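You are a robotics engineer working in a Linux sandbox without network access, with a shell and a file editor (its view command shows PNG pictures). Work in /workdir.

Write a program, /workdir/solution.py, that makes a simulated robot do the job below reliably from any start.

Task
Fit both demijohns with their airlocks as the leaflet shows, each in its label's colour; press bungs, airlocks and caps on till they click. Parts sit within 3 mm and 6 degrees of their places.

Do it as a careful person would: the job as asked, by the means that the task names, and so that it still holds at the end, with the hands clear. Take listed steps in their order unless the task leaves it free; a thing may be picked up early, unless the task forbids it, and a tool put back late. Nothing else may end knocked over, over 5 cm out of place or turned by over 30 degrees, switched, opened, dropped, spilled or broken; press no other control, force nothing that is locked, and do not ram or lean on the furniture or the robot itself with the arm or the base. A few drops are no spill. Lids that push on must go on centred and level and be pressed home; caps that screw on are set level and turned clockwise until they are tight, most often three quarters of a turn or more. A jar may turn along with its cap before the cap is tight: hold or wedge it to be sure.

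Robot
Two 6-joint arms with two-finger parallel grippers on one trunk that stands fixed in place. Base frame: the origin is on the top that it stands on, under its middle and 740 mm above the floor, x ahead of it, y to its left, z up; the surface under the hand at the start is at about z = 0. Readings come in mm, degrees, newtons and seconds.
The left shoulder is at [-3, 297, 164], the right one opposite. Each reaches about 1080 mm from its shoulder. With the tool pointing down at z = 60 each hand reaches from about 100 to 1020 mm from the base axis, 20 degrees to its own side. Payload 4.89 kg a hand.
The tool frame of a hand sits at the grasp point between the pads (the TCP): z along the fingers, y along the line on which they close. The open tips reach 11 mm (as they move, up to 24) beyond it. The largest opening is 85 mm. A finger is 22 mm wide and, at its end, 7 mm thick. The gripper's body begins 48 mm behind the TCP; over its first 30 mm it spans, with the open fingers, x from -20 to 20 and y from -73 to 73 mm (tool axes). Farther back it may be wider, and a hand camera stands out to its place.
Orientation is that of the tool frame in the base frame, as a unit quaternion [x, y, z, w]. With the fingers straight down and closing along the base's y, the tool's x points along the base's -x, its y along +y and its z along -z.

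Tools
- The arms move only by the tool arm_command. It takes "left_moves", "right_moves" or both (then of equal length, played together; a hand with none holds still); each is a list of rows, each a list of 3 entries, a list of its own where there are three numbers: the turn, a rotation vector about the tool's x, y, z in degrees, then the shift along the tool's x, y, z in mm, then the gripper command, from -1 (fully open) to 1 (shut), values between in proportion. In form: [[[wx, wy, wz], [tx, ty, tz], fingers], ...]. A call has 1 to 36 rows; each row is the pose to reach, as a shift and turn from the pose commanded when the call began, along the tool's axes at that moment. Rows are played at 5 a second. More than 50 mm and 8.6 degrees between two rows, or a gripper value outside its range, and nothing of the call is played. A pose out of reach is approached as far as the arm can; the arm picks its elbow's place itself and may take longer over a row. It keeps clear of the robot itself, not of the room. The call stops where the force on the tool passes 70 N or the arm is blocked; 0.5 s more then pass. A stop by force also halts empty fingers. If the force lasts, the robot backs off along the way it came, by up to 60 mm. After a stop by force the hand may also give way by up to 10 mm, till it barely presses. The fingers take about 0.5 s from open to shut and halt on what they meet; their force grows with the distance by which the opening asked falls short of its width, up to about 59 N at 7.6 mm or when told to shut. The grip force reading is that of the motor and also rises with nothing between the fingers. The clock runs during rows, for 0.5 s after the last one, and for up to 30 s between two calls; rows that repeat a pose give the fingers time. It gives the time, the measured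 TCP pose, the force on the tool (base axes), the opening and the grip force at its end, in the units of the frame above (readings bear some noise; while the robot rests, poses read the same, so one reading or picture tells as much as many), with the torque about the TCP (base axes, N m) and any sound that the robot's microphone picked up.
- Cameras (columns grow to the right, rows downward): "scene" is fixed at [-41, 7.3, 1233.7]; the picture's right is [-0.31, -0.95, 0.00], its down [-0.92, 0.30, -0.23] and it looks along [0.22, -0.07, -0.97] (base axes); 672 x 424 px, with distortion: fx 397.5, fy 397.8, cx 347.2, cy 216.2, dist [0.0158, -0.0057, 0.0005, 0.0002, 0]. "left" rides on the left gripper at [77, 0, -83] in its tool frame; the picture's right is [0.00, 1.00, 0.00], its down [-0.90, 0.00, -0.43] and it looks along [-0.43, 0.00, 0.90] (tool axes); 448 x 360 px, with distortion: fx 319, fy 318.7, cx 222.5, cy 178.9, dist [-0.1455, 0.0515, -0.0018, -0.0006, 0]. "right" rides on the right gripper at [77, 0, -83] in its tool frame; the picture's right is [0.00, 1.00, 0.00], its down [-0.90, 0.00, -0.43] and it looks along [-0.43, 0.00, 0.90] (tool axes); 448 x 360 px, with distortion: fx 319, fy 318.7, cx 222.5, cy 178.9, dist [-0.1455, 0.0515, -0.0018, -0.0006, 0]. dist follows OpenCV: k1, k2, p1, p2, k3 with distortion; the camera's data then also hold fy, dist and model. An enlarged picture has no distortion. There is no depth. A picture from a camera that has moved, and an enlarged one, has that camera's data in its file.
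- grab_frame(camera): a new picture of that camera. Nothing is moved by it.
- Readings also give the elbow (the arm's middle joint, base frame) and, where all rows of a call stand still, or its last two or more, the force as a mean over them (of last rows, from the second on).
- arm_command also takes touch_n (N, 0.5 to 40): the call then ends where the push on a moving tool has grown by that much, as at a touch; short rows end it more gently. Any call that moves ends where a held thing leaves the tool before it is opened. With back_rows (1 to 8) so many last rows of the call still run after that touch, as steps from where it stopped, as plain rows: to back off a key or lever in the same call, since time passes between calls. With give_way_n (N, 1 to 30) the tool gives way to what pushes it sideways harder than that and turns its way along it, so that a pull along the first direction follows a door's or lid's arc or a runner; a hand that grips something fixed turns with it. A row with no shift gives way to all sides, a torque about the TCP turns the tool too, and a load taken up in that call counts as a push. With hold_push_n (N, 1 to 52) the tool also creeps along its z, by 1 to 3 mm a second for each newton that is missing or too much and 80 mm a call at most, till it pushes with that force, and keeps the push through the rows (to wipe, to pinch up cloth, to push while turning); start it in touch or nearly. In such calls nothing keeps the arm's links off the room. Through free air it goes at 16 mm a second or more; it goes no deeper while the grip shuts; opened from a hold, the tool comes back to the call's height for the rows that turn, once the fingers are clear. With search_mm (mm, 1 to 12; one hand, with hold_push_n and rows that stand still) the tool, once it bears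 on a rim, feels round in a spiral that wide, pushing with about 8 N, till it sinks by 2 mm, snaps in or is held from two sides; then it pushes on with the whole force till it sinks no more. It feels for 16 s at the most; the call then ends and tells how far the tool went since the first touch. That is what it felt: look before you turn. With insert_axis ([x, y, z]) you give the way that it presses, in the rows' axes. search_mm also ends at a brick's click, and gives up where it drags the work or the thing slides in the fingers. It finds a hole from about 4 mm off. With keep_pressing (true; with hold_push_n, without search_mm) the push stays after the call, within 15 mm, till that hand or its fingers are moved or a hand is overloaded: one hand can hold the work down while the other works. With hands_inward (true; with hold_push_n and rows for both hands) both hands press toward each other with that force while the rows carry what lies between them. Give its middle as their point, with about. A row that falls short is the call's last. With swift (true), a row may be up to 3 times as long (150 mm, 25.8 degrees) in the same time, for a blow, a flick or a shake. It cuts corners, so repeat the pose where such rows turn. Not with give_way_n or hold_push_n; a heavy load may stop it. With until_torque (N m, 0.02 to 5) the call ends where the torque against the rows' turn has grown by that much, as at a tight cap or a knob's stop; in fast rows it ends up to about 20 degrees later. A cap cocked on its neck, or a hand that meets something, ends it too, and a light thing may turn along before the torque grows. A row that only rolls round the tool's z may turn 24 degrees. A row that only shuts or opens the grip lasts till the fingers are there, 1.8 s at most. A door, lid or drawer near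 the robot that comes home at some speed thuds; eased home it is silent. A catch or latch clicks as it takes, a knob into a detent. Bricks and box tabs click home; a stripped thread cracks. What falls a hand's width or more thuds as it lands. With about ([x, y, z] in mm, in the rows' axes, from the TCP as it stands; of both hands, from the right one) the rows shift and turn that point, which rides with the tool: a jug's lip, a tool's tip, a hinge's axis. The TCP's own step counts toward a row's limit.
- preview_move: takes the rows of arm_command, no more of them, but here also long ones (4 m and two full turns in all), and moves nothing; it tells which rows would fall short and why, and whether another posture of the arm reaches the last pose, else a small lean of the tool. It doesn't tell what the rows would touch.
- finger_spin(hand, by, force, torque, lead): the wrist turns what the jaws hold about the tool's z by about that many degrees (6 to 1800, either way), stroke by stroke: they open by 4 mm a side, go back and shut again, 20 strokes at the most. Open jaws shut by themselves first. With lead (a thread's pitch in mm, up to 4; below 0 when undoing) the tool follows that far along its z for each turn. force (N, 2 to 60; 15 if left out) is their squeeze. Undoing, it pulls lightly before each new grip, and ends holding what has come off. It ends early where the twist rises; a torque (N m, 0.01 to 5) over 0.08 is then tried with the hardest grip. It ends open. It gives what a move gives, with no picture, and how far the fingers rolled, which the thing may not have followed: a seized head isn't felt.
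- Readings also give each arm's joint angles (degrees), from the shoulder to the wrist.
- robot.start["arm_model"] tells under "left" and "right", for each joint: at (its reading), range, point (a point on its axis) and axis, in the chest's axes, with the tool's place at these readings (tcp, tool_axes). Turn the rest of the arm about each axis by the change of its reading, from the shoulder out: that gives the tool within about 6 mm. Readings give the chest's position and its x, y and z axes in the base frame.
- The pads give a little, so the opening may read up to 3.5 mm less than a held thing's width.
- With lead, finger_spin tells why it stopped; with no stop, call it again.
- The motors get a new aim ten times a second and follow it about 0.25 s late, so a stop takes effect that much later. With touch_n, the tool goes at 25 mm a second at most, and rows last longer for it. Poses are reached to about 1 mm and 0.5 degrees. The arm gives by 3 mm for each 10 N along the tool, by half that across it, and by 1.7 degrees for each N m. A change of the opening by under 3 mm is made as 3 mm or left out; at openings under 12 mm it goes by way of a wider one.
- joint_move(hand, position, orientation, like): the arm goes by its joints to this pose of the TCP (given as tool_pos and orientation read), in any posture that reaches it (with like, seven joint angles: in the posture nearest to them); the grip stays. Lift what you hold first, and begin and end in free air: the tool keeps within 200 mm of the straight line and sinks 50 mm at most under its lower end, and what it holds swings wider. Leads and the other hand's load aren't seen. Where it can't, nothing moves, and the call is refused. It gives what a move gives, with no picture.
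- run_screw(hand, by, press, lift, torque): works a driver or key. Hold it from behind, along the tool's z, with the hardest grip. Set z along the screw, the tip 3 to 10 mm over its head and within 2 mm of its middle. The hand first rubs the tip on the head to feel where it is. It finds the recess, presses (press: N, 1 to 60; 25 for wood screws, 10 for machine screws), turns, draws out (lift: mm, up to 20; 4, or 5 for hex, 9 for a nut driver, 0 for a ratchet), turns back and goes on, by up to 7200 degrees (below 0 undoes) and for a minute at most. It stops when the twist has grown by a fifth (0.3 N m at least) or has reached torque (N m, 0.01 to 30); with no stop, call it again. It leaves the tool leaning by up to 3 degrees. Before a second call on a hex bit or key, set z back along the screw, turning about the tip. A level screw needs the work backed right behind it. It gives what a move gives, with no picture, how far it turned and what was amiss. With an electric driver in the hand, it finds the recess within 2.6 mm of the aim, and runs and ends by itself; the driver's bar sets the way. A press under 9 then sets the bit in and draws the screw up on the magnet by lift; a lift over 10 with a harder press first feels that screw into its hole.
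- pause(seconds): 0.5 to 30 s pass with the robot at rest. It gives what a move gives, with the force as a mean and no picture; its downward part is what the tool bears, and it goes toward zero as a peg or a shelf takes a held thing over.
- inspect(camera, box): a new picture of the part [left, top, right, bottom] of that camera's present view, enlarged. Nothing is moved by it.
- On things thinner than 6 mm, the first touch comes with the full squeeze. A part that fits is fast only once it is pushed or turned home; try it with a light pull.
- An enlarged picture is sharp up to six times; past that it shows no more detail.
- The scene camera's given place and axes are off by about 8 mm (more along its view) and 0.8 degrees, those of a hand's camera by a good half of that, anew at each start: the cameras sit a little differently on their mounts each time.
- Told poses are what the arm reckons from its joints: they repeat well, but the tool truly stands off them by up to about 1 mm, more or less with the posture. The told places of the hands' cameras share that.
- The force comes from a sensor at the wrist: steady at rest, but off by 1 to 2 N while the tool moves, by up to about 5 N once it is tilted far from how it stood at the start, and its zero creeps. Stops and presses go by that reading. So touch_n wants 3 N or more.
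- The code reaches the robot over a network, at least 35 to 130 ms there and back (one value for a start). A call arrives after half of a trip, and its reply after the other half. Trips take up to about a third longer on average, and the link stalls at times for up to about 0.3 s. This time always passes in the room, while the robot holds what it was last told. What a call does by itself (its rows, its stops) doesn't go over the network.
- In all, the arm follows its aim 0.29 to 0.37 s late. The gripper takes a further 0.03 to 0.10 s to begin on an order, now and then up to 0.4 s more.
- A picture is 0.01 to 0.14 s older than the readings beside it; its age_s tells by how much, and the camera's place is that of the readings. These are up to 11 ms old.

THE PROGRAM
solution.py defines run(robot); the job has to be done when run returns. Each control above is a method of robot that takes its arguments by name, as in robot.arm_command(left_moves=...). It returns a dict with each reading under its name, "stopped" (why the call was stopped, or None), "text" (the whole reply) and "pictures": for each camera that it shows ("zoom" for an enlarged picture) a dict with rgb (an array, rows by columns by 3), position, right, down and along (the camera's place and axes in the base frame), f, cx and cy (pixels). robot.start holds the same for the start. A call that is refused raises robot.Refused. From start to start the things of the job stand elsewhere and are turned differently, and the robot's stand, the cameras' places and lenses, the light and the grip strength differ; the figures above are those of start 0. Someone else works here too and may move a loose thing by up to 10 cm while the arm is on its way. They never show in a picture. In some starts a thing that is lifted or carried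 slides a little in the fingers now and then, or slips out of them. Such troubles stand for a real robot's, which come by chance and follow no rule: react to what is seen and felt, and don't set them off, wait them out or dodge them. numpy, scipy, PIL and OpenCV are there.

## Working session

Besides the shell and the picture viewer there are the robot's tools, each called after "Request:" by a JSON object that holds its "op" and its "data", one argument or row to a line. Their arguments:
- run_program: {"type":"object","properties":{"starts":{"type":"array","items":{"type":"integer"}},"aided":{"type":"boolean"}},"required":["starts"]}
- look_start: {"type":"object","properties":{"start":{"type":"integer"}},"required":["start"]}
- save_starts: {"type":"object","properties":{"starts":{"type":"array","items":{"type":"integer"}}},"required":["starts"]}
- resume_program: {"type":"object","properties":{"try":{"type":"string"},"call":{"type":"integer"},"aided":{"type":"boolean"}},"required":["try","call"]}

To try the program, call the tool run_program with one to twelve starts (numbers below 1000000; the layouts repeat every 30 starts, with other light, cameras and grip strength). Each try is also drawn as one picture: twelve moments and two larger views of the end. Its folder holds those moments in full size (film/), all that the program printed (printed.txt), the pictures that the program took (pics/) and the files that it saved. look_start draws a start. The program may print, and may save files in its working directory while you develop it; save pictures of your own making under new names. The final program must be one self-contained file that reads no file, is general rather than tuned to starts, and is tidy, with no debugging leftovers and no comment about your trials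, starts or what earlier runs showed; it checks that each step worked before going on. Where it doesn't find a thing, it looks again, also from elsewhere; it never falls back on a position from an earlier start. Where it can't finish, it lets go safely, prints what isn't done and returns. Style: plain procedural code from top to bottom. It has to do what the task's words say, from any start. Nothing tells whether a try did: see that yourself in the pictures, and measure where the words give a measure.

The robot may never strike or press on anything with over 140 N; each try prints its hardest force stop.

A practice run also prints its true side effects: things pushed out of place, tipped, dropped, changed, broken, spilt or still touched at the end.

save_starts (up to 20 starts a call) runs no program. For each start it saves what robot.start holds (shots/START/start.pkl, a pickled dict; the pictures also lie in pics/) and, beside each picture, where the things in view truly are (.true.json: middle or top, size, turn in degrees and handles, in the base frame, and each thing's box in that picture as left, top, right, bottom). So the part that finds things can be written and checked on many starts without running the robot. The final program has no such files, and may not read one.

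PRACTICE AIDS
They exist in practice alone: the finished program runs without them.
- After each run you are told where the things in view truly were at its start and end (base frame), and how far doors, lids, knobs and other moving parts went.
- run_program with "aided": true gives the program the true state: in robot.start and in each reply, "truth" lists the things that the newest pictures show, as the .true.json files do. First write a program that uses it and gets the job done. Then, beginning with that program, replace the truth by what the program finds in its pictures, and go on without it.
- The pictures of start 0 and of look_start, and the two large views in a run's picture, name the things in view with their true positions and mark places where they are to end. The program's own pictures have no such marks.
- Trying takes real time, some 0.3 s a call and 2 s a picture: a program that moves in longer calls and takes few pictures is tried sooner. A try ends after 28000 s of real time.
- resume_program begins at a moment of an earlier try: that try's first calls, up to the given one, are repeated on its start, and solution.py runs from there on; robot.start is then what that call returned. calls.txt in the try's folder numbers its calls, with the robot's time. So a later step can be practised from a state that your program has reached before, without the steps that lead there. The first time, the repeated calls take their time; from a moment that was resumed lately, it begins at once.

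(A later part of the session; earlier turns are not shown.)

```bash
cd /workdir; cat src/p6_bench.py src/p7_search.py
```

```text
# ---------------------------------------------------------------- seeing the bench

BENCH_LOW, BENCH_HIGH = np.array([-70.0, -670.0]), np.array([780.0, 690.0])
NECK_TOP, NECK_SPACING, BOARD_HALF = 198.0, 170.0, (72, 170, 8)
BLOCKS = [{"half": (68, 32, 10), "holes": 36, "bore": 28}, {"half": (72, 40, 14), "holes": 38, "bore": 11}]
SHEET_FOOT, SHEET_TOP, EASEL_BACK, SHEET_HALF = np.array([0, -96.0, 0]), np.array([0, 40.0, 265]), 96.0, 210.0


def disc(diameter):
    return cv2.getStructuringElement(cv2.MORPH_ELLIPSE, (int(diameter) | 1,) * 2)


def level_map(pictures, images, z, step, feature):
    """A feature of the pictures, laid onto the level z and averaged over those that show each spot."""
    grid = level_grid(BENCH_LOW, BENCH_HIGH, step, z)
    total, count = np.zeros((2,) + grid.shape[:2], np.float32)
    for picture, image in zip(pictures, images):
        pixels = project(picture, grid)
        shown = sample(finger_mask(picture), pixels) == 0
        total += shown * feature(np.nan_to_num(sample(image, pixels)))
        count += shown
    return total / (count + 0.3)


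def best_layout(marks, step, headings, combine):
    """The pose on the bench at which marks (map, x, y) together score highest, and that score."""
    best = (-np.inf, None)
    for heading in headings:
        axes = turn([0, 0, heading])
        moved = [cv2.warpAffine(values, np.c_[np.eye(2), -(axes @ [x, y, 0])[1::-1] / step], values.shape[::-1])
                 for values, x, y in marks]
        scores = combine(moved, axis=0)
        cell = np.unravel_index(np.argmax(scores), scores.shape)
        if scores[cell] > best[0]:
            best = (scores[cell], make_pose(axes, [*(BENCH_LOW + step * np.array(cell)), 0]))
    return best


def find_board(pictures):
    """The board that holds the demijohns, by its four bright bolts on dark wood."""
    def bolt(flat):
        around = cv2.morphologyEx(flat, cv2.MORPH_OPEN, disc(9))
        return cv2.GaussianBlur(np.clip(flat[..., 0] - around[..., 0], 0, 1.2), (0, 0), 1.2) * (around[..., 1] > 0)

    images = [np.dstack([np.log(p["rgb"][..., 2] + 8.0), colour_ratios(p["rgb"])[..., 1] + 0.3 - p["wood"][1]])
              for p in pictures]
    bolts = np.sqrt(level_map(pictures, images, 20, 2, bolt))
    marks = [(bolts, x, y) for x in (-60, 60) for y in (-158, 158)]
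    return best_layout(marks, 2, np.arange(-90, 90, 1.0), np.mean)


def find_block(pictures, block):
    """A loose block, by its two dark holes in pale wood."""
    def hole(flat):
        around = cv2.morphologyEx(flat[..., 0], cv2.MORPH_CLOSE, disc(block["bore"] / 2 + 5))
        coloured = cv2.dilate(flat[..., 1], disc(block["bore"] / 2 + 5)) > 0.6
        depth = np.clip(around - flat[..., 0], 0, 1.2) * (around > -0.6) * ~coloured
        spot = cv2.GaussianBlur(depth, (0, 0), block["bore"] / 8)
        return np.maximum(spot - 2 * cv2.blur(depth, (block["bore"] + 7,) * 2) * (block["bore"] < 20), 0)

    images = [np.dstack([colour_ratios(p["rgb"])[..., 2] - p["wood"][2], np.max(list(tints(p).values()), 0)])
              for p in pictures]
    holes = level_map(pictures, images, 2 * block["half"][2], 2, hole)
    return best_layout([(holes, x * block["holes"], 0) for x in (-1, 1)], 2, np.arange(0, 180, 3.0), np.min)


def find_easel(pictures):
    """The leaflet's easel, by its leaning white sheet."""
    images = [cv2.morphologyEx(tints(p)["white"], cv2.MORPH_CLOSE, disc(25)) for p in pictures]
    marks = []
    for share in (0.03, 0.25, 0.5, 0.75, 0.97):
        _, y, z = SHEET_FOOT + share * (SHEET_TOP - SHEET_FOOT)
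        paper = level_map(pictures, images, z, 6, lambda flat: 2 * flat - 1)
        across = np.linspace(-0.97, 0.97, 11) * SHEET_HALF
        marks += [(paper, x, y) for x in across]
        if share < 0.1:
            marks += [(-paper, x, y - 11) for x in across] + [(-paper, x * (SHEET_HALF + 7), y) for x in (-1, 1) * 3]
    return best_layout(marks, 6, np.arange(-170, -10, 2.0), np.mean)


def easel_solids(easel):
    top, solids = SHEET_TOP, []
    for foot, half in ((SHEET_FOOT, SHEET_HALF), (np.array([0, EASEL_BACK, 0]), SHEET_HALF)):
        lean = turn([-np.degrees(np.arctan2(top[1] - foot[1], top[2])), 0, 0])
        solids.append(box(easel @ make_pose(lean, (top + foot) / 2), [half + 8, 10, np.linalg.norm(top - foot) / 2 + 8]))
    return solids


def demijohn_solids(neck):
    foot = make_pose(np.eye(3), neck * [1, 1, 0])
    return [drum(foot, radius, 0, top) for radius, top in ((63, 116), (53, 132), (41, 147), (30, 162), (22, NECK_TOP))]


def hidden_mask(picture, solids):
    """The pixels that these solids, the arms and the fingers cover."""
    mask = finger_mask(picture).astype(np.uint8)
    corners = np.array(list(itertools.product((-1, 1), repeat=3)))
    shapes = []
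    for solid in solids + MAST:
        half = solid["half"] + 4
        local = corners * half if len(half) == 3 else np.vstack([RIM * half[0] + z * half[1] * UP for z in (-1, 1)])
        points = apply(solid["pose"], local)
        shapes.append(np.vstack([points + share * (np.roll(points, k, 0) - points)
                                 for share in (0.25, 0.5) for k in (0, 1, 2, 4, len(points) // 2)]))
    for hand, joints in zip(HANDS, picture["joints"]):
        rods = arm_rods(hand, joints) if hand != picture["hand"] else skeleton(hand, joints)[1].values()
        shapes += [np.vstack([end + (radius + 6) * RIM @ picture["pose"][:3, :3].T for end in np.linspace(a, b, 8)])
                   for a, b, radius in rods]
    for points in shapes:
        ahead = points[(points - picture["pose"][:3, 3]) @ picture["pose"][:3, 2] > 20]
        if len(ahead) > 2:
            fill_hull(mask, project(picture, ahead), 1)
    return mask > 0


def sightings(pictures, solids):
    """Red, green and white spots that may be parts, the likeliest first."""
    spots = []
    for picture in pictures:
        shown = ~hidden_mask(picture, solids)
        for colour, tint in tints(picture).items():
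            solid = cv2.morphologyEx((shown & (tint > 0.62)).astype(np.uint8), cv2.MORPH_OPEN, disc(3))
            count, labels, stats, middles = cv2.connectedComponentsWithStats(solid)
            for k in range(1, count):
                place = on_level(picture, middles[k], 28 if colour == "white" else 18)[0]
                area = stats[k, 4] * (np.linalg.norm(place - picture["pose"][:3, 3]) / picture["focal"][0]) ** 2
                on_bench = (place[:2] > BENCH_LOW).all() and (place[:2] < BENCH_HIGH).all()
                if on_bench and (170 if colour == "white" else 70) < area < 5000:
                    strength = min(area / 400, 1) * tint[labels == k].mean() ** 4 * (0.5 if colour == "white" else 1)
                    spots.append({"place": place, "colour": colour, "strength": strength})
    support = [sum(b["strength"] for b in spots if np.linalg.norm(a["place"] - b["place"]) < 18) for a in spots]
    return [spots[k] for k in np.argsort(support)[::-1]]


def circles_centre(picture, guess, inner, outer):
    """The spot near a guess, seen from above, round which edges run in circles of these radii; and how plainly."""
    grey = cv2.GaussianBlur(np.log(picture["rgb"].sum(2, dtype=np.float32) + 24), (0, 0), 1.0)
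    slope = np.dstack([cv2.Sobel(grey, cv2.CV_32F, 1, 0), cv2.Sobel(grey, cv2.CV_32F, 0, 1)])
    slope /= np.sqrt((slope ** 2).sum(2, keepdims=True) + 0.1 ** 2)
    rim = project(picture, guess + ring(72)) - project(picture, guess)
    for reach, step in ((9, 0.4), (0.6, 0.1)):
        middles = guess + level_grid([-reach] * 2, [reach + 0.01] * 2, step, 0).reshape(-1, 3)
        pixels = project(picture, middles)[:, None, None] + np.arange(inner, outer, step + 0.1)[:, None, None] * rim
        outward = (np.nan_to_num(sample(slope, pixels)) * unit(rim)).sum(-1)
        scores = (outward.mean(2) ** 2).mean(1)
        guess = middles[np.argmax(scores)]
    return guess, scores.max()


def label_tints(picture, neck):
    """How much strong red and green, in mm2, the near side of a demijohn shows."""
    outward = ring(180)
    outward = outward[outward @ unit((picture["pose"][:3, 3] - neck) * [1, 1, 0]) > 0.35]
    points = neck * [1, 1, 0] + 60.5 * outward[:, None] + np.arange(40, 105)[:, None] * UP
    warm, yellow, _ = np.moveaxis(sample(colour_ratios(picture["rgb"]) - picture["wood"], project(picture, points)), -1, 0)
    return 2.1 * np.array([((warm > 0.85) & (yellow > -0.4)).sum(), ((warm < -0.55) & (yellow > -0.2)).sum()])


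# ---------------------------------------------------------------- finding things

SURVEY = np.array([[-14.0, -2, 80, 53, 96, -13], [25, -14, 100, 65, 111, -63], [27, -9, 91, 100, 99, -154],
                   [37, -10, 93, 71, 80, 36], [7, -38, 104, 65, 66, 97]])
UNSEEN = box(make_pose(np.eye(3), [530, 100, 0]), [350, 600, 275])
STEPS = ("bung", "airlock", "cup", "cap")
SEATS = {"bung": -1.0, "airlock": 31.0, "cup": 43.0, "cap": 68.0}
HULLS = {"bung": [(12.5, -15, 1), (21, 1, 15)], "airlock": [(5, -39, -17), (11, -17, -9), (18, -9, 39)],
         "cup": [(10.5, -18, 18)], "cap": [(21, -6, 6)]}
TOP_CIRCLES = {None: (0, 15, 22.5), "bung": (14, 19, 22), "airlock": (70, 15, 19), "cup": (70, 15, 19)}


def seat_pose(neck, kind):
    return make_pose(np.eye(3), neck + SEATS[kind] * UP)


def part_solids(kind, pose):
    return [drum(pose, *hull) for hull in HULLS[kind]]


def standing_solids(job):
    fitted = [solid for colour, neck in job["necks"].items() for kind in job["fitted"][colour]
              for solid in part_solids(kind, seat_pose(neck, kind))]
    return job["tall"] + fitted


def known_solids(job):
    loose = [solid for part in job["parts"] for solid in part_solids(part["kind"], part["pose"])]
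    return standing_solids(job) + job["low"] + loose


def eyes_round(place, distance, elevations, headings=range(0, 360, 30)):
    return np.array([place + turn([0, 0, heading]) @ turn([0, -elevation, 0]) @ [distance, 0, 0]
                     for elevation in elevations for heading in headings])


def blocked_share(eye, place, solids, rods):
    """The share of the lines of sight to a place that run through solids or rods."""
    ends = place + np.vstack([18 * ring(8), [[0, 0, 0]] * 2])
    lines = (eye + np.linspace(0.08, 0.95, 40)[:, None, None] * (ends - eye)).reshape(-1, 3)
    gaps = [solid_distance(solid, lines) for solid in solids]
    gaps += [rod_distance(a, b, lines[None])[0] - radius for a, b, radius in rods]
    return (np.min(gaps, 0).reshape(40, -1).min(0) < 0).mean()


def look_at(job, place, eyes, size, hands=HANDS, dislike=0.0):
    """An enlarged picture of a place from one of the eyes, or None if none of them can be reached."""
    solids, options = standing_solids(job) + job["low"] + MAST, []
    rolls = [make_pose(turn([0, 0, roll]), [0, 0, 0]) for roll in range(0, 360, 30)]
    for hand in hands:
        other = other_hand(hand)
        blocked = np.array([blocked_share(eye, place, solids, arm_rods(other, PARKED)) for eye in eyes])
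        to_tool = np.linalg.inv(job["mount"][hand] @ job["fix"][hand])
        joints = joints_for(hand, [pose_along(eye, place - eye) @ roll @ to_tool for eye in eyes for roll in rolls])
        room, own = checker(job, hand, 85, other_joints=PARKED, floor=60)(joints)
        costs = (joint_cost(joints, joints_now(job, hand)) + joint_cost(joints_now(job, other), PARKED)
                 + np.repeat(500 * blocked + dislike, len(rolls)) + job["rng"].uniform(0, 15, len(joints)))
        usable = (room > 20) & (own > 8) & np.repeat(blocked < 0.55, len(rolls))
        options += [(costs[k], hand, joints[k], eyes[k // len(rolls)]) for k in np.flatnonzero(usable)]
    options = [(hand, joints) for _, hand, joints, eye in sorted(options, key=lambda option: option[0])[:40]
               if blocked_share(eye, place, [], skeleton(hand, joints)[1].values()) == 0]
    for hand, joints in options[::3][:4]:
        job["opening"][hand] = 85
        if reach(job, hand, joints):
            return zoom_on(job, hand, place, size)
    return None


def survey(job, hand, spread):
    """Pictures of the bench from above; spread varies the places that they are taken from."""
    pictures = []
    job["opening"][hand] = 85
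    for joints in SURVEY:
        choices = joints + spread * job["rng"].normal(0, [1, 1, 1, 1, 1, 5], (30, 6))
        room, own = checker(job, hand, 85, other_joints=PARKED)(choices)
        if reach(job, hand, choices[np.argmax(np.minimum(np.minimum(room, own), 15))]):
            pictures.append(take(job, hand))
    return pictures


def learn_bench(job):
    """Calibrates both hand cameras and finds the board, the easel and the blocks; False without the board."""
    pictures = {hand: [] for hand in HANDS}
    for spread in (0, 6, 9):
        fixes = []
        for hand in HANDS:
            pictures[hand] += survey(job, hand, spread)
            if not pictures[hand]:
                return False
            fixes.append(calibrate(pictures[hand]))
            job["fix"][hand] = np.eye(4) if fixes[-1] is None else fixes[-1]
            job["wood"][hand] = np.median([colour_ratios(p["rgb"])[:200] for p in pictures[hand]], axis=(0, 1, 2))
        views = [dict(p, pose=p["told"] @ job["fix"][h], wood=job["wood"][h]) for h in HANDS for p in pictures[h]]
        board_score, board = find_board(views)
        easel_score, easel = find_easel(views)
        if board_score > 0.5 and easel_score > 0.25 and all(fix is not None for fix in fixes):
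            break
    if board_score < 0.5:
        return False
    job["unlabelled"] = [apply(board, [0, side * NECK_SPACING / 2, NECK_TOP]) for side in (1, -1)]
    job["tall"] = [solid for neck in job["unlabelled"] for solid in demijohn_solids(neck)] + easel_solids(easel)
    job["tall"].append(box(shifted(board, 40 * UP), [22, 30, 40]))
    job["board"] = box(shifted(board, BOARD_HALF[2] * UP), BOARD_HALF)
    note_loose_things(job, views)
    return True


def note_loose_things(job, pictures):
    job["low"] = [job["board"]]
    for block in BLOCKS:
        score, pose = find_block(pictures, block)
        if score > 0.35:
            job["low"].append(box(shifted(pose, block["half"][2] * UP), block["half"]))
    job["spots"] = sightings(pictures, standing_solids(job))


def read_labels(job):
    """Tells the demijohns apart by the colours of their labels; False if they can't be read."""
    areas = np.zeros((2, 2))
    for heading in (180, 130, 230, 70, 290, 0):
        for k, neck in enumerate(job["unlabelled"]):
            place = neck * [1, 1, 0] + turn([0, 0, heading]) @ [68, 0, 70]
            picture = look_at(job, place, eyes_round(place, 280, (45, 55), heading + np.array([-25, 0, 25])), 150)
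            if picture is not None:
                areas[k] += label_tints(picture, neck)
        straight, crossed = areas[0, 0] + areas[1, 1], areas[0, 1] + areas[1, 0]
        if max(straight, crossed) > 3 * min(straight, crossed) + 150:
            job["necks"] = dict(zip(COLOURS, job["unlabelled"][::1 if straight > crossed else -1]))
            return True
    return False


def look_down(job, place, hands):
    return look_at(job, place, np.array([place + height * UP for height in (190, 220, 260)]), 70, hands, [0, 30, 60])


def measure_neck(job, colour, hand):
    """The neck's place as this arm finds it, from straight above; None if it doesn't show."""
    rise, inner, outer = TOP_CIRCLES[([None] + job["fitted"][colour])[-1]]
    for _ in range(3):
        if (colour, hand) in job["measured"]:
            break
        top = job["necks"][colour] + rise * UP
        picture = look_down(job, top, [hand])
        if picture is not None:
            middle, plainness = circles_centre(picture, top, inner, outer)
            if plainness > 0.12:
                job["necks"][colour] = middle - rise * UP
                if np.linalg.norm(middle - top) < 3:
                    job["measured"][colour, hand] = middle - rise * UP
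    return job["measured"].get((colour, hand))


def settle(job, pictures, kind, colour, guess):
    """The best pose near a guess, as (score, pose): as it rests, unless it fits clearly better when free."""
    level = refine(pictures, kind, colour, guess, np.eye(3)[:2], UP)
    free = level if kind == "cup" else refine(pictures, kind, colour, level, np.eye(3), level[:3, :2].T)
    (level_gain, area), (free_gain, _) = (match(pictures, kind, colour, pose) for pose in (level, free))
    toll = {"airlock": 0.015, "cup": 0.08}.get(kind, 0.04) * area.sum()
    return max((level_gain.sum(), level), (free_gain.sum() - toll, free), key=lambda option: option[0])


def recognise(job, pictures, place, tint):
    """The part that the pictures show at a place, or None."""
    for picture in pictures:
        tints(picture)
        for part in job["parts"]:
            picture["open"] *= np.maximum(*draw_part(picture, part["kind"], part["pose"])) == 0
    levels = [0.0] + [2 * solid["half"][2] for solid in job["low"] if solid_distance(solid, place * [1, 1, 0]) < 15]
    shifts = np.vstack([level_grid([-42, -42], [43, 43], 1.5, z).reshape(-1, 3) for z in levels])
    kinds = ([("cup", None)] + [("airlock", colour) for colour in COLOURS] if tint == "white"
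             else [(kind, tint) for kind in ("bung", "airlock", "cap")])
    options = []
    for kind, colour in kinds:
        astray = np.maximum(np.linalg.norm(shifts[:, :2], axis=1) - (30 if kind == "airlock" else 12), 0)
        guesses = [max((best_shift(pictures, kind, colour, resting(kind, place, tilt, heading), shifts, 15 * astray)
                        for heading in (range(0, 360, 20) if tilt % 180 else [0])), key=lambda guess: guess[0])
                   for tilt in REST_TILTS[kind]]
        options += [(score, kind, colour, pose) for score, pose in guesses]
    options = [(*settle(job, pictures, kind, colour, pose), kind, colour)
               for _, kind, colour, pose in sorted(options, key=lambda option: -option[0])[:4]]
    _, pose, kind, colour = max(options, key=lambda option: option[0])
    gains, areas = match(pictures, kind, colour, pose)
    if gains.sum() < 0.5 * areas.sum() or (gains < 0.2 * areas).any() or areas.min() < 100:
        return None
    return {"kind": kind, "colour": colour, "pose": pose}


def two_views(job, place):
    """Two close pictures of a place from different sides; fewer if it is hemmed in."""
    eyes = eyes_round(place, 260, (50, 65, 80))
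    dislike, pictures = np.repeat([0.0, 70, 140], 12), []
    for _ in range(2):
        picture = look_at(job, place, eyes, 150, dislike=dislike)
        if picture is None:
            break
        pictures.append(picture)
        between_views = np.array([angle_between(eye - place, picture["pose"][:3, 3] - place) for eye in eyes])
        eyes, dislike = eyes[between_views > 22], (dislike + 6 * np.maximum(55 - between_views, 0))[between_views > 22]
    return pictures


def examine(job, spot):
    """Looks closely at a spot, and lists the part that is there."""
    pictures = two_views(job, spot["place"])
    part = recognise(job, pictures, spot["place"], spot["colour"]) if pictures else None
    job["spots"] = [other for other in job["spots"] if other is not spot and (
        part or other["colour"] != spot["colour"] or np.linalg.norm(other["place"] - spot["place"]) > 18)]
    if part is not None:
        alike = [other for other in job["parts"] if (other["kind"], other["colour"]) == (part["kind"], part["colour"])]
        stale = alike[:-1] if part["kind"] == "cup" else alike
        job["parts"] = [other for other in job["parts"] if not any(other is old for old in stale)] + [part]


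def missing_parts(job):
    """The (kind, colour) of the parts that are neither fitted nor known on the bench."""
    needed = [(kind, None if kind == "cup" else colour) for kind in STEPS for colour in COLOURS
              if kind not in job["fitted"][colour]]
    for part in job["parts"]:
        if (part["kind"], part["colour"]) in needed:
            needed.remove((part["kind"], part["colour"]))
    return needed


def examine_spots(job, limit):
    """Goes through the likeliest spots that no known part accounts for, till no part is missing."""
    for _ in range(limit):
        missing = missing_parts(job)
        colours = {colour for _, colour in missing} | {"white" for kind, _ in missing if kind in ("airlock", "cup")}
        known = [solid for part in job["parts"] for solid in part_solids(part["kind"], part["pose"])]
        spots = [spot for spot in job["spots"] if spot["colour"] in colours
                 and all(solid_distance(solid, spot["place"]) > 10 for solid in known)]
        if not spots:
            return
        examine(job, spots[0])


def search(job, near=None):
    """Looks for the missing parts: first round a place, then all over the bench."""
    if near is not None:
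        place, pictures = np.array([near[0], near[1], 20.0]), []
        eyes = eyes_round(place, 430, (60, 75, 88))
        for _ in range(2):
            picture = look_at(job, place, eyes, 1000)
            if picture is not None:
                pictures.append(picture)
                eyes = eyes[np.linalg.norm(eyes - picture["pose"][:3, 3], axis=1) > 170]
        job["spots"] = sightings(pictures, standing_solids(job))
        examine_spots(job, 2)
    for spread in (0, 6, 9):
        if not missing_parts(job):
            return
        note_loose_things(job, [picture for hand in HANDS for picture in survey(job, hand, spread)])
        examine_spots(job, 5)
```

```bash
cd /workdir; cat src/p8_grasp.py src/p9_job.py
```

```text
# ---------------------------------------------------------------- choosing a grip
# A grip is the part's pose in the tool frame: the fingers close across the part's axis.
# span: where along its axis the part is held; lowest: how far down the fingers may come there;
# hold: the length of contact that is wanted; pitch: the handiest angle between the fingers and the axis.

GRIPS = {"bung": {"width": 42, "squeeze": 37, "span": (1, 14), "lowest": 2.5, "hold": 11, "pitch": 0},
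         "airlock": {"width": 36, "squeeze": 29, "span": (3, 38), "lowest": -2, "hold": 20, "pitch": -45},
         "cup": {"width": 21, "squeeze": 15, "span": (-18, 17.5), "lowest": 4, "hold": 6, "pitch": 0},
         "cap": {"width": 42, "squeeze": 35, "span": (-6, 5.5), "lowest": -22, "hold": 9, "pitch": 0}}
LEAST_ROOM = -4
SPINS = np.array([make_pose(turn([0, 0, angle]), [0, 0, 0]) for angle in range(0, 360, 15)])


def fingertips(width):
    """The corners of the fingers' ends in the tool frame."""
    return np.array([(x, y * (width / 2 + 7), tip_reach(width) - back)
                     for x in (-11, 11) for y in (-1, 1) for back in (0, 30)])


def grips_at(kind, pitch):
    """The sound grips at a pitch and their costs, the best first."""
    rule, axes = GRIPS[kind], turn([0, 180 - pitch, 0])
    tip = tip_reach(rule["width"])
    origins = level_grid([-45, -25], [45.1, 65], 1.5, 0).reshape(-1, 3)[:, [0, 2, 1]]
    line = origins[:, None] + np.arange(*rule["span"], 0.5)[:, None] * axes[:, 2]
    lengths = [0.5 * ((np.abs(p[..., 0]) < 10.5) & (p[..., 2] < tip) & (p[..., 2] > tip - 30)).sum(1)
               for p in (line - 1.5 * axes[:, 0], line, line + 1.5 * axes[:, 0])]
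    lowest = (fingertips(rule["width"]) @ axes[:, 2]).min() - origins @ axes[:, 2]
    off_middle = np.abs(([0, 0, tip - 8] - origins) @ axes[:, 0])
    costs = (20 * np.maximum(1 - np.min(lengths, 0) / rule["hold"], 0) + 0.25 * off_middle
             + (0.6 if kind == "cup" else 0.05) * (rule["span"][1] - lowest) + abs(pitch - rule["pitch"]) / 8
             + 10 * (kind == "airlock" and 0 < pitch < 75))
    sound = np.flatnonzero((lowest >= rule["lowest"]) & (np.min(lengths, 0) >= 4))
    sound = sound[np.argsort(costs[sound])]
    return np.array([make_pose(axes, origin) for origin in origins[sound]]).reshape(-1, 4, 4), costs[sound]


def load_of(kind, grip):
    """A held part as balls in the tool frame."""
    return np.array([[*apply(grip, [0, 0, z]), radius + 2] for radius, low, high in HULLS[kind]
                     for z in np.linspace(low + 4, high - 4, 3)])


def tools_round(pose, grip):
    """The tool poses, all round its axis, that hold a part at this pose."""
    return pose @ SPINS @ np.linalg.inv(grip)


def bench_path(tool):
    """From clear above the bench down to a tool pose on it."""
    return [shifted(tool, up * UP - back * tool[:3, 2]) for up, back in ((70, 45), (50, 22), (30, 0), (14, 0), (0, 0))]


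def seat_path(tool):
    return [shifted(tool, up * UP) for up in (75, 50, 25, 12)]


def over_bench(tools, kind):
    """Which tool poses point down enough, with their fingertips off the bench."""
    tips = tools[..., 2, :3] @ fingertips(GRIPS[kind]["width"]).T + tools[..., 2, 3:]
    return (tips.min(-1) > 1.5) & (tools[..., 2, 2] < -0.4) & (np.abs(tools[..., 2, 1]) < 0.55)


def path_costs(job, hand, paths, opening, load, other_joints, least):
    """A cost for each path of tool poses, the higher the less room it has; infinite under the least room."""
    if not len(paths):
        return np.zeros(0)
    joints = joints_for(hand, paths)
    room, own = (v.reshape(len(paths), -1).min(1) for v in checker(job, hand, opening, None, other_joints, -12)(joints))
    joints = joints.reshape(len(paths), -1, 6)
    costs = tightness(room) + 0.5 * np.maximum(15 - own, 0) + np.abs(joints[:, 0, 4] - 90) / 30
    costs[(room < least) | (own < 1) | (np.abs(np.diff(joints, axis=1)).max((1, 2)) > 25)] = np.inf
    usable = np.flatnonzero(np.isfinite(costs))
    if len(usable):
        costs[usable[checker(job, hand, opening, load, other_joints)(joints[usable, 0])[0] < 6]] = np.inf
    return costs


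def seat_options(job, hand, kind, grip, seat, other_joints=None):
    """The tool poses that bring a held part to its seat, with their costs, the best first."""
    tools = tools_round(seat, grip)
    if kind == "cup":
        rim = seat[2, 3] - SEATS["cup"] + SEATS["airlock"] + 39
        tools[:, 2, 3] += rim - apply(tools[0], fingertips(GRIPS[kind]["width"]))[:, 2].min()
    paths = [seat_path(tool) for tool in tools]
    costs = path_costs(job, hand, paths, GRIPS[kind]["width"] + 12, load_of(kind, grip), other_joints, 4)
    return [(costs[k], tools[k]) for k in np.argsort(costs) if np.isfinite(costs[k])]


def spare_place(job, hand):
    """An open place on the bench within easy reach of this hand."""
    places = level_grid([200, -480], [560, 481], 20, 10).reshape(-1, 3)
    room = np.min([solid_distance(solid, places) for solid in known_solids(job) + MAST], 0)
    handy = np.linalg.norm(places[:, :2] - [450, 300 if hand == "left" else -300], axis=1)
    return places[np.argmax(np.minimum(room, 110) - 0.12 * handy)]


def spare_options(job, hand, kind, grip, tilts, other_joints=None):
    """The tool poses that lay a held part down at a spare place, tilted one of these ways, the best first."""
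    place, options = spare_place(job, hand), []
    for rank, tilt in enumerate(tilts):
        tools = np.vstack([tools_round(resting(kind, place, tilt, heading), grip)
                           for heading in (range(0, 360, 30) if tilt % 180 else [0])])
        tools = tools[over_bench(tools, kind) & (np.abs(tools[:, 2, 1]) < 0.1)]
        paths = [bench_path(tool) for tool in tools]
        costs = path_costs(job, hand, paths, GRIPS[kind]["width"] + 12, load_of(kind, grip), other_joints, 5)
        options += [(cost + 25 * rank, tool) for cost, tool in zip(costs, tools) if np.isfinite(cost)]
    return sorted(options, key=lambda option: option[0])


def tightness(room):
    return 1.2 * np.maximum(12 - room, 0) + 4 * np.maximum(2 - room, 0)


def hand_room(tools, opening, solids):
    """The room that the front of the hand has at each of these tool poses."""
    balls = hand_balls(opening)
    points = balls[:, :3] @ tools[:, :3, :3].transpose(0, 2, 1) + tools[:, None, :3, 3]
    room = points[..., 2].min(1) + 8
    for solid in solids:
        near = np.linalg.norm(points - solid["pose"][:3, 3], axis=2) < np.linalg.norm(solid["half"]) + balls[:, 3] + 12
        gaps = np.full(near.shape, 12.0)
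        gaps[near] = solid_distance(solid, points[near]) - np.broadcast_to(balls[:, 3], near.shape)[near]
        room = np.minimum(room, gaps.min(1))
    return room


def ways_to_take(job, part):
    """Ways for a hand to take a part, whatever its arm has to do, as (cost, grip, opening, tool), the best first."""
    kind, solids, ways = part["kind"], known_solids(job) + MAST, []
    for pitch in range(-135, 136, 15):
        grips, costs = grips_at(kind, pitch)
        all_tools = part["pose"] @ SPINS[:, None] @ np.linalg.inv(grips)
        for tools, usable in zip(all_tools, over_bench(all_tools, kind)):
            best, rows = (np.inf,), np.flatnonzero(usable)
            for some, (spare, toll) in itertools.product((rows[:6], rows[6::2]), ((20, 0), (10, 4), (5, 8))):
                if len(some) and costs[some[0]] + toll < best[0]:
                    room = hand_room(tools[some], GRIPS[kind]["width"] + spare, solids)
                    total = np.where(room > LEAST_ROOM, costs[some] + toll + tightness(room), np.inf)
                    k = np.argmin(total)
                    if total[k] < best[0]:
                        best = (total[k], costs[some[k]] + toll, grips[some[k]], GRIPS[kind]["width"] + spare, tools[some[k]])
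            if np.isfinite(best[0]):
                awkward = 6 * (1 + best[4][2, 2]) + 25 * abs(best[4][2, 1])
                ways.append((best[0] + awkward, best[1] + awkward) + best[2:])
    return [way[1:] for way in sorted(ways, key=lambda way: way[0])]


def plan_pick(job, kind, ways, goal_options, other_joints):
    """The best of the ways to take a part for which goal_options(hand, grip) isn't empty, or None."""
    best, goals = {"cost": np.inf}, {}
    for (cost, grip, opening, tool), hand in itertools.product(ways, HANDS):
        cost += 40 * sum(h == hand and apart(tool, failed)[0] < 15 and apart(tool, failed)[1] < 25
                         for h, failed in job["failed"])
        cost += joint_cost(joints_for(hand, tool)[0], joints_now(job, hand)) / 100
        if cost < best["cost"]:
            cost += path_costs(job, hand, [bench_path(tool)], opening, load_of(kind, grip), other_joints, LEAST_ROOM)[0]
        if cost < best["cost"]:
            if (hand, grip.tobytes()) not in goals:
                goals[hand, grip.tobytes()] = min([cost for cost, _ in goal_options(hand, grip)], default=np.inf)
            cost += goals[hand, grip.tobytes()]
        if cost < best["cost"]:
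            best = {"cost": cost, "hand": hand, "grip": grip, "opening": opening, "tool": tool,
                    "other_joints": other_joints}
    return best


# ---------------------------------------------------------------- handling the parts

PARKS = np.array([PARKED, [60, -20, 45, 25, 90, 0], [-60, -20, 45, 25, 90, 0], [-100, -20, 45, 25, 90, 0]])
PRESS_OPENING = {"bung": 14, "airlock": 28, "cap": 20}
SEATED_WITHIN = {"bung": 8, "airlock": 6, "cup": 3, "cap": 4}
FINGERS_DOWN = np.diag([-1.0, 1, -1])


def holding(job, hand, kind):
    return GRIPS[kind]["squeeze"] + 1.2 < job["reading"][hand + "_grip_width"] < GRIPS[kind]["width"] + 2.5


def squared(grip):
    """A grip as the shutting fingers leave it: the part midway between them, its axis across theirs."""
    return make_pose(turn([0, np.degrees(np.arctan2(grip[0, 2], grip[2, 2])), 0]), grip[:3, 3] * [1, 0, 1])


def forget(job, part):
    job["parts"] = [other for other in job["parts"] if other is not part]


def still_there(job, hand, part):
    """Looks at a part from where the hand is and brings its pose up to date; False if it has moved."""
    kind, colour, place = part["kind"], part["colour"], part["pose"][:3, 3]
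    picture = zoom_on(job, hand, place, 130)
    if blocked_share(picture["pose"][:3, 3], place, standing_solids(job), []) > 0.35:
        return True
    pose = refine([picture], kind, colour, part["pose"], np.eye(3)[:2], UP, 0.3)
    gains, areas = match([picture], kind, colour, pose)
    distance, angle = apart(pose, part["pose"])
    if areas[0] < 100:
        return True
    if gains[0] < 0.25 * areas[0] or distance > 5 or angle > 7:
        return False
    part["pose"] = pose
    return True


def grip_seen(job, hand, part, grip):
    """The grip as the hand's camera shows it now; None if the part is gone."""
    if not holding(job, hand, part["kind"]):
        return None
    tool = tool_pose(job, hand)
    picture = zoom_on(job, hand, (tool @ grip)[:3, 3], 110)
    if part["kind"] == "cup":
        return grip
    pose = refine([picture], part["kind"], part["colour"], tool @ grip, tool[:3, [0, 2]].T, tool[:3, 1], 2.0)
    seen = squared(np.linalg.inv(tool) @ pose)
    distance, angle = apart(seen, grip)
    return seen if distance > 2 or angle > 3 else grip


def move_to(job, hand, tool, opening, other_joints=PARKED):
    """Takes the empty hand to a pose by a clear way, with its fingers at this opening."""
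    job["opening"][hand] = opening
    if not (travel(job, other_hand(hand), other_joints) and travel(job, hand, joints_for(hand, tool)[0])):
        return False
    if abs(job["reading"][hand + "_grip_width"] - opening) > 2:
        set_fingers(job, hand, opening)
    return True


def follow(job, hand, path, **options):
    """Moves the hand straight from pose to pose; True if it got to the last one."""
    corners = [tool_pose(job, hand)] + list(path)
    poses = [pose for a, b in zip(corners, corners[1:]) for pose in straight(a, b, 15)]
    return play(job, hand, poses + poses[-1:], **options) and apart(tool_pose(job, hand), path[-1])[0] < 3


def back_off(job, hand, tool):
    """Draws the hand back from a pose on the bench, along the way that it came."""
    height = tool_pose(job, hand)[2, 3]
    follow(job, hand, [pose for pose in bench_path(tool)[:0:-1] if pose[2, 3] > height + 3] + bench_path(tool)[:1])


def pick_up(job, part, plan):
    """Takes a part as planned and lifts it; the grip as it turned out, or None."""
    hand, kind = plan["hand"], part["kind"]
    on_part = np.linalg.inv(part["pose"]) @ plan["tool"]
    if not move_to(job, hand, bench_path(plan["tool"])[0], plan["opening"], plan["other_joints"]):
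        job["failed"].append((hand, plan["tool"]))
        return None
    grip, there = None, still_there(job, hand, part)
    tool = part["pose"] @ on_part
    if there:
        arrived = follow(job, hand, bench_path(tool)[1:], touch_n=6)
        there = still_there(job, hand, part)
        if there and arrived:
            set_fingers(job, hand, GRIPS[kind]["squeeze"])
            if holding(job, hand, kind):
                grip = squared(np.linalg.inv(tool_pose(job, hand)) @ part["pose"])
            else:
                set_fingers(job, hand, plan["opening"])
        back_off(job, hand, tool)
    if there and grip is None:
        job["failed"].append((hand, tool))
    forget(job, part)
    return None if grip is None else grip_seen(job, hand, part, grip)


def carry(job, hand, part, grip, goal_options, path_to):
    """Takes a held part to the start of the path to a goal: (its tool pose there or None, the grip or None)."""
    for _ in range(4):
        options = goal_options(hand, grip)
        if not options:
            break
        starts = joints_for(hand, [path_to(tool)[0] for _, tool in options])
        order = np.argsort([cost for cost, _ in options] + joint_cost(starts, joints_now(job, hand)) / 25)
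        for k in order[:4]:
            arrived = travel(job, hand, starts[k], load_of(part["kind"], grip))
            if arrived or not holding(job, hand, part["kind"]):
                break
        before, grip = grip, grip_seen(job, hand, part, grip)
        if grip is None or not arrived:
            break
        distance, angle = apart(before, grip)
        if distance < 3 and angle < 4:
            goals = [tool for _, tool in goal_options(hand, grip)]
            return min(goals, key=lambda tool: sum(apart(tool, options[k][1])), default=None), grip
    return None, grip


def lower(job, hand, tool, gently, beyond):
    """Lowers the hand till it touches, at most a little beyond a pose; how far above that pose it halted."""
    if glide(job, hand, shifted(tool, gently * UP), touch_n=8):
        glide(job, hand, shifted(tool, -beyond * UP), step=3, touch_n=4)
    return tool_pose(job, hand)[2, 3] - tool[2, 3]


def rise(job, hand, height):
    glide(job, hand, shifted(tool_pose(job, hand), height * UP), step=15)


def put_down(job, hand, part, grip, tilts):
    """Lays a held part down at an open place on the bench, and opens the hand."""
    kind = part["kind"]
    tool, grip = carry(job, hand, part, grip, lambda h, g: spare_options(job, h, kind, g, tilts), bench_path)
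    if grip is not None:
        if tool is None:
            tool = shifted(tool_pose(job, hand), -(tool_pose(job, hand) @ grip)[2, 3] * UP)
        else:
            follow(job, hand, bench_path(tool)[1:-2], touch_n=8)
        lower(job, hand, tool, 14, 3)
        tool = tool_pose(job, hand)
        set_fingers(job, hand, GRIPS[kind]["width"] + 12)
        back_off(job, hand, tool)


def set_on_seat(job, hand, part, grip, seat):
    """Sets a held part onto its seat and lets go: (whether it did, the grip if the part is still held)."""
    kind = part["kind"]
    for _ in range(3):
        tool, grip = carry(job, hand, part, grip, lambda h, g: seat_options(job, h, kind, g, seat), seat_path)
        if tool is None:
            break
        glide(job, hand, seat_path(tool)[0])
        job["clicked"] = False
        above = lower(job, hand, tool, 36, 4)
        if above > SEATED_WITHIN[kind] and kind != "cup" and holding(job, hand, kind):
            play(job, hand, [tool_pose(job, hand)] * 3, hold_push_n=9, search_mm=5, insert_axis=(-tool[2, :3]).tolist())
            above = tool_pose(job, hand)[2, 3] - tool[2, 3]
        seated = above < SEATED_WITHIN[kind] and holding(job, hand, kind)
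        if seated:
            set_fingers(job, hand, GRIPS[kind]["width"] + 12)
        rise(job, hand, 75 - above)
        if seated:
            return True, None
    return False, grip


def come_over(job, hand, place, opening, headings):
    """Brings the fingertips, pointing down, over a place; the tool pose at which they would reach it, or None."""
    tools = [make_pose(turn([0, 0, heading]) @ FINGERS_DOWN, place + tip_reach(opening) * UP) for heading in headings]
    costs = path_costs(job, hand, [seat_path(shifted(tool, 10 * UP)) for tool in tools], opening, None, PARKED, 4)
    costs += joint_cost(joints_for(hand, tools), joints_now(job, hand)) / 25
    for k in np.argsort(costs)[:3]:
        if np.isfinite(costs[k]) and move_to(job, hand, shifted(tools[k], 60 * UP), opening):
            return tools[k]
    return None


def press_home(job, hand, kind, seat):
    """Presses a part down with the fingertips, harder by degrees; True once it has clicked in its place."""
    for _ in range(2):
        tool = come_over(job, hand, apply(seat, HULLS[kind][-1][2] * UP), PRESS_OPENING[kind], range(0, 360, 15))
        if tool is None:
            return False
        above = lower(job, hand, tool, 16, 4)
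        for force in (10, 18, 26, 34, 42, 50):
            if job["clicked"] or not -3 < above < 14:
                break
            play(job, hand, [tool_pose(job, hand)] * 6, hold_push_n=force)
            above = tool_pose(job, hand)[2, 3] - tool[2, 3]
        rise(job, hand, 50)
        if job["clicked"] and abs(above) < 2.5:
            return True
    return False


def cup_offset(job, hand, neck):
    """How far the cup's top stands off the airlock's middle, from straight above; None if it doesn't show."""
    rim = neck + (SEATS["airlock"] + 39) * UP
    picture = look_down(job, rim, [hand])
    if picture is None:
        return None
    rim, _ = circles_centre(picture, rim, 15, 19)
    top, plainness = circles_centre(picture, rim - 9 * UP, 9.3, 11.2)
    return (top - rim) * [1, 1, 0] if plainness > 0.1 else None


def centre_cup(job, hand, neck):
    """Slides the cup to the airlock's middle with the shut fingertips; True once it stands there."""
    for _ in range(6):
        offset = cup_offset(job, hand, neck)
        if offset is None:
            return False
        if np.linalg.norm(offset) < 1.5:
            return True
        stroke = -unit(offset) * min(np.linalg.norm(offset), 4)
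        heading = np.degrees(np.arctan2(offset[1], offset[0]))
        top = neck + (SEATS["cup"] + 18) * UP - stroke / 2
        tool = come_over(job, hand, top, 0, heading + np.array([0, 180, 20, -20, 160, 200]))
        if tool is None:
            return False
        if abs(lower(job, hand, tool, 14, 4)) < 3:
            start = tool_pose(job, hand)
            play(job, hand, [start] * 2 + straight(start, shifted(start, stroke), 1) + [shifted(start, stroke)] * 2,
                 hold_push_n=5)
        rise(job, hand, 50)
    return False


# ---------------------------------------------------------------- the job

def choose_plan(job, part, seat):
    """How to take a part: straight to its seat if that can be done, else to lay it down better first."""
    kind, others = part["kind"], job["parts"]
    forget(job, part)
    tilts = [tilt for tilt in REST_TILTS[kind] if tilt < 180 and (kind != "airlock" or tilt == 90)]
    ways, plans = ways_to_take(job, part), []
    for park, direct in itertools.product(PARKS, (True, False)):
        plan = plan_pick(job, kind, ways, lambda hand, grip: seat_options(job, hand, kind, grip, seat, park) if direct
                         else spare_options(job, hand, kind, grip, tilts, park), park)
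        plans.append(dict(plan, cost=plan["cost"] + 20 * (not direct) + 8 * (park[0] != PARKED[0]), direct=direct, tilts=tilts))
        if min(plan["cost"] for plan in plans) < 35:
            break
    job["parts"] = others
    plan = min(plans, key=lambda plan: plan["cost"])
    return plan if np.isfinite(plan["cost"]) else None


def fit(job, kind, colour):
    """Fits one part to the demijohn of this colour; False if that couldn't be done."""
    last_seen = None
    for _ in range(8):
        if any(missing in missing_parts(job) for missing in ((kind, colour), (kind, None))):
            search(job, last_seen)
        parts = [part for part in job["parts"] if part["kind"] == kind and part["colour"] in (colour, None)]
        if not parts:
            return False
        part = min(parts, key=lambda part: apart(part["pose"], seat_pose(job["necks"][colour], kind))[0])
        last_seen = part["pose"][:3, 3]
        plan = choose_plan(job, part, seat_pose(job["necks"][colour], kind))
        if plan is None:
            forget(job, part)
            continue
        hand = plan["hand"]
        neck = measure_neck(job, colour, hand)
        if neck is None:
            return False
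        seat = seat_pose(neck, kind)
        grip = pick_up(job, part, plan)
        seated = False
        if grip is not None and plan["direct"]:
            seated, grip = set_on_seat(job, hand, part, grip, seat)
            last_seen = tool_pose(job, hand)[:3, 3]
        if grip is not None:
            put_down(job, hand, part, grip, plan["tilts"])
            last_seen = tool_pose(job, hand)[:3, 3]
        if seated:
            job["fitted"][colour].append(kind)
            if centre_cup(job, hand, neck) if kind == "cup" else press_home(job, hand, kind, seat):
                return True
            job["fitted"][colour].pop()
            return False
    return False


def park(job):
    for hand in HANDS + HANDS[:1]:
        job["opening"][hand] = 85
        travel(job, hand, PARKED)


def new_job(robot):
    """All that the program knows and keeps track of."""
    job = {"robot": robot, "reading": robot.start, "clicked": False, "rng": np.random.default_rng(0),
           "opening": dict.fromkeys(HANDS, 85), "fix": dict.fromkeys(HANDS, np.eye(4)), "wood": dict.fromkeys(HANDS),
           "tall": [UNSEEN], "low": [], "parts": [], "spots": [], "necks": {}, "measured": {}, "failed": [],
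           "fitted": {colour: [] for colour in COLOURS}}
    job["lens"] = {hand: as_picture(job, hand, robot.start["pictures"][hand]) for hand in HANDS}
    job["mount"] = {hand: np.linalg.inv(tool_pose(job, hand)) @ job["lens"][hand]["told"] for hand in HANDS}
    return job


def run(robot):
    job = new_job(robot)
    park(job)
    if learn_bench(job) and read_labels(job):
        examine_spots(job, 14)
        for step, colour in itertools.product(range(len(STEPS)), COLOURS):
            if len(job["fitted"][colour]) == step:
                fit(job, STEPS[step], colour)
    park(job)
    undone = [f"{kind} on the {colour} demijohn" for kind in STEPS for colour in COLOURS
              if kind not in job["fitted"][colour]]
    print("Not done: " + ", ".join(undone) if undone else "Both demijohns are fitted.")
```

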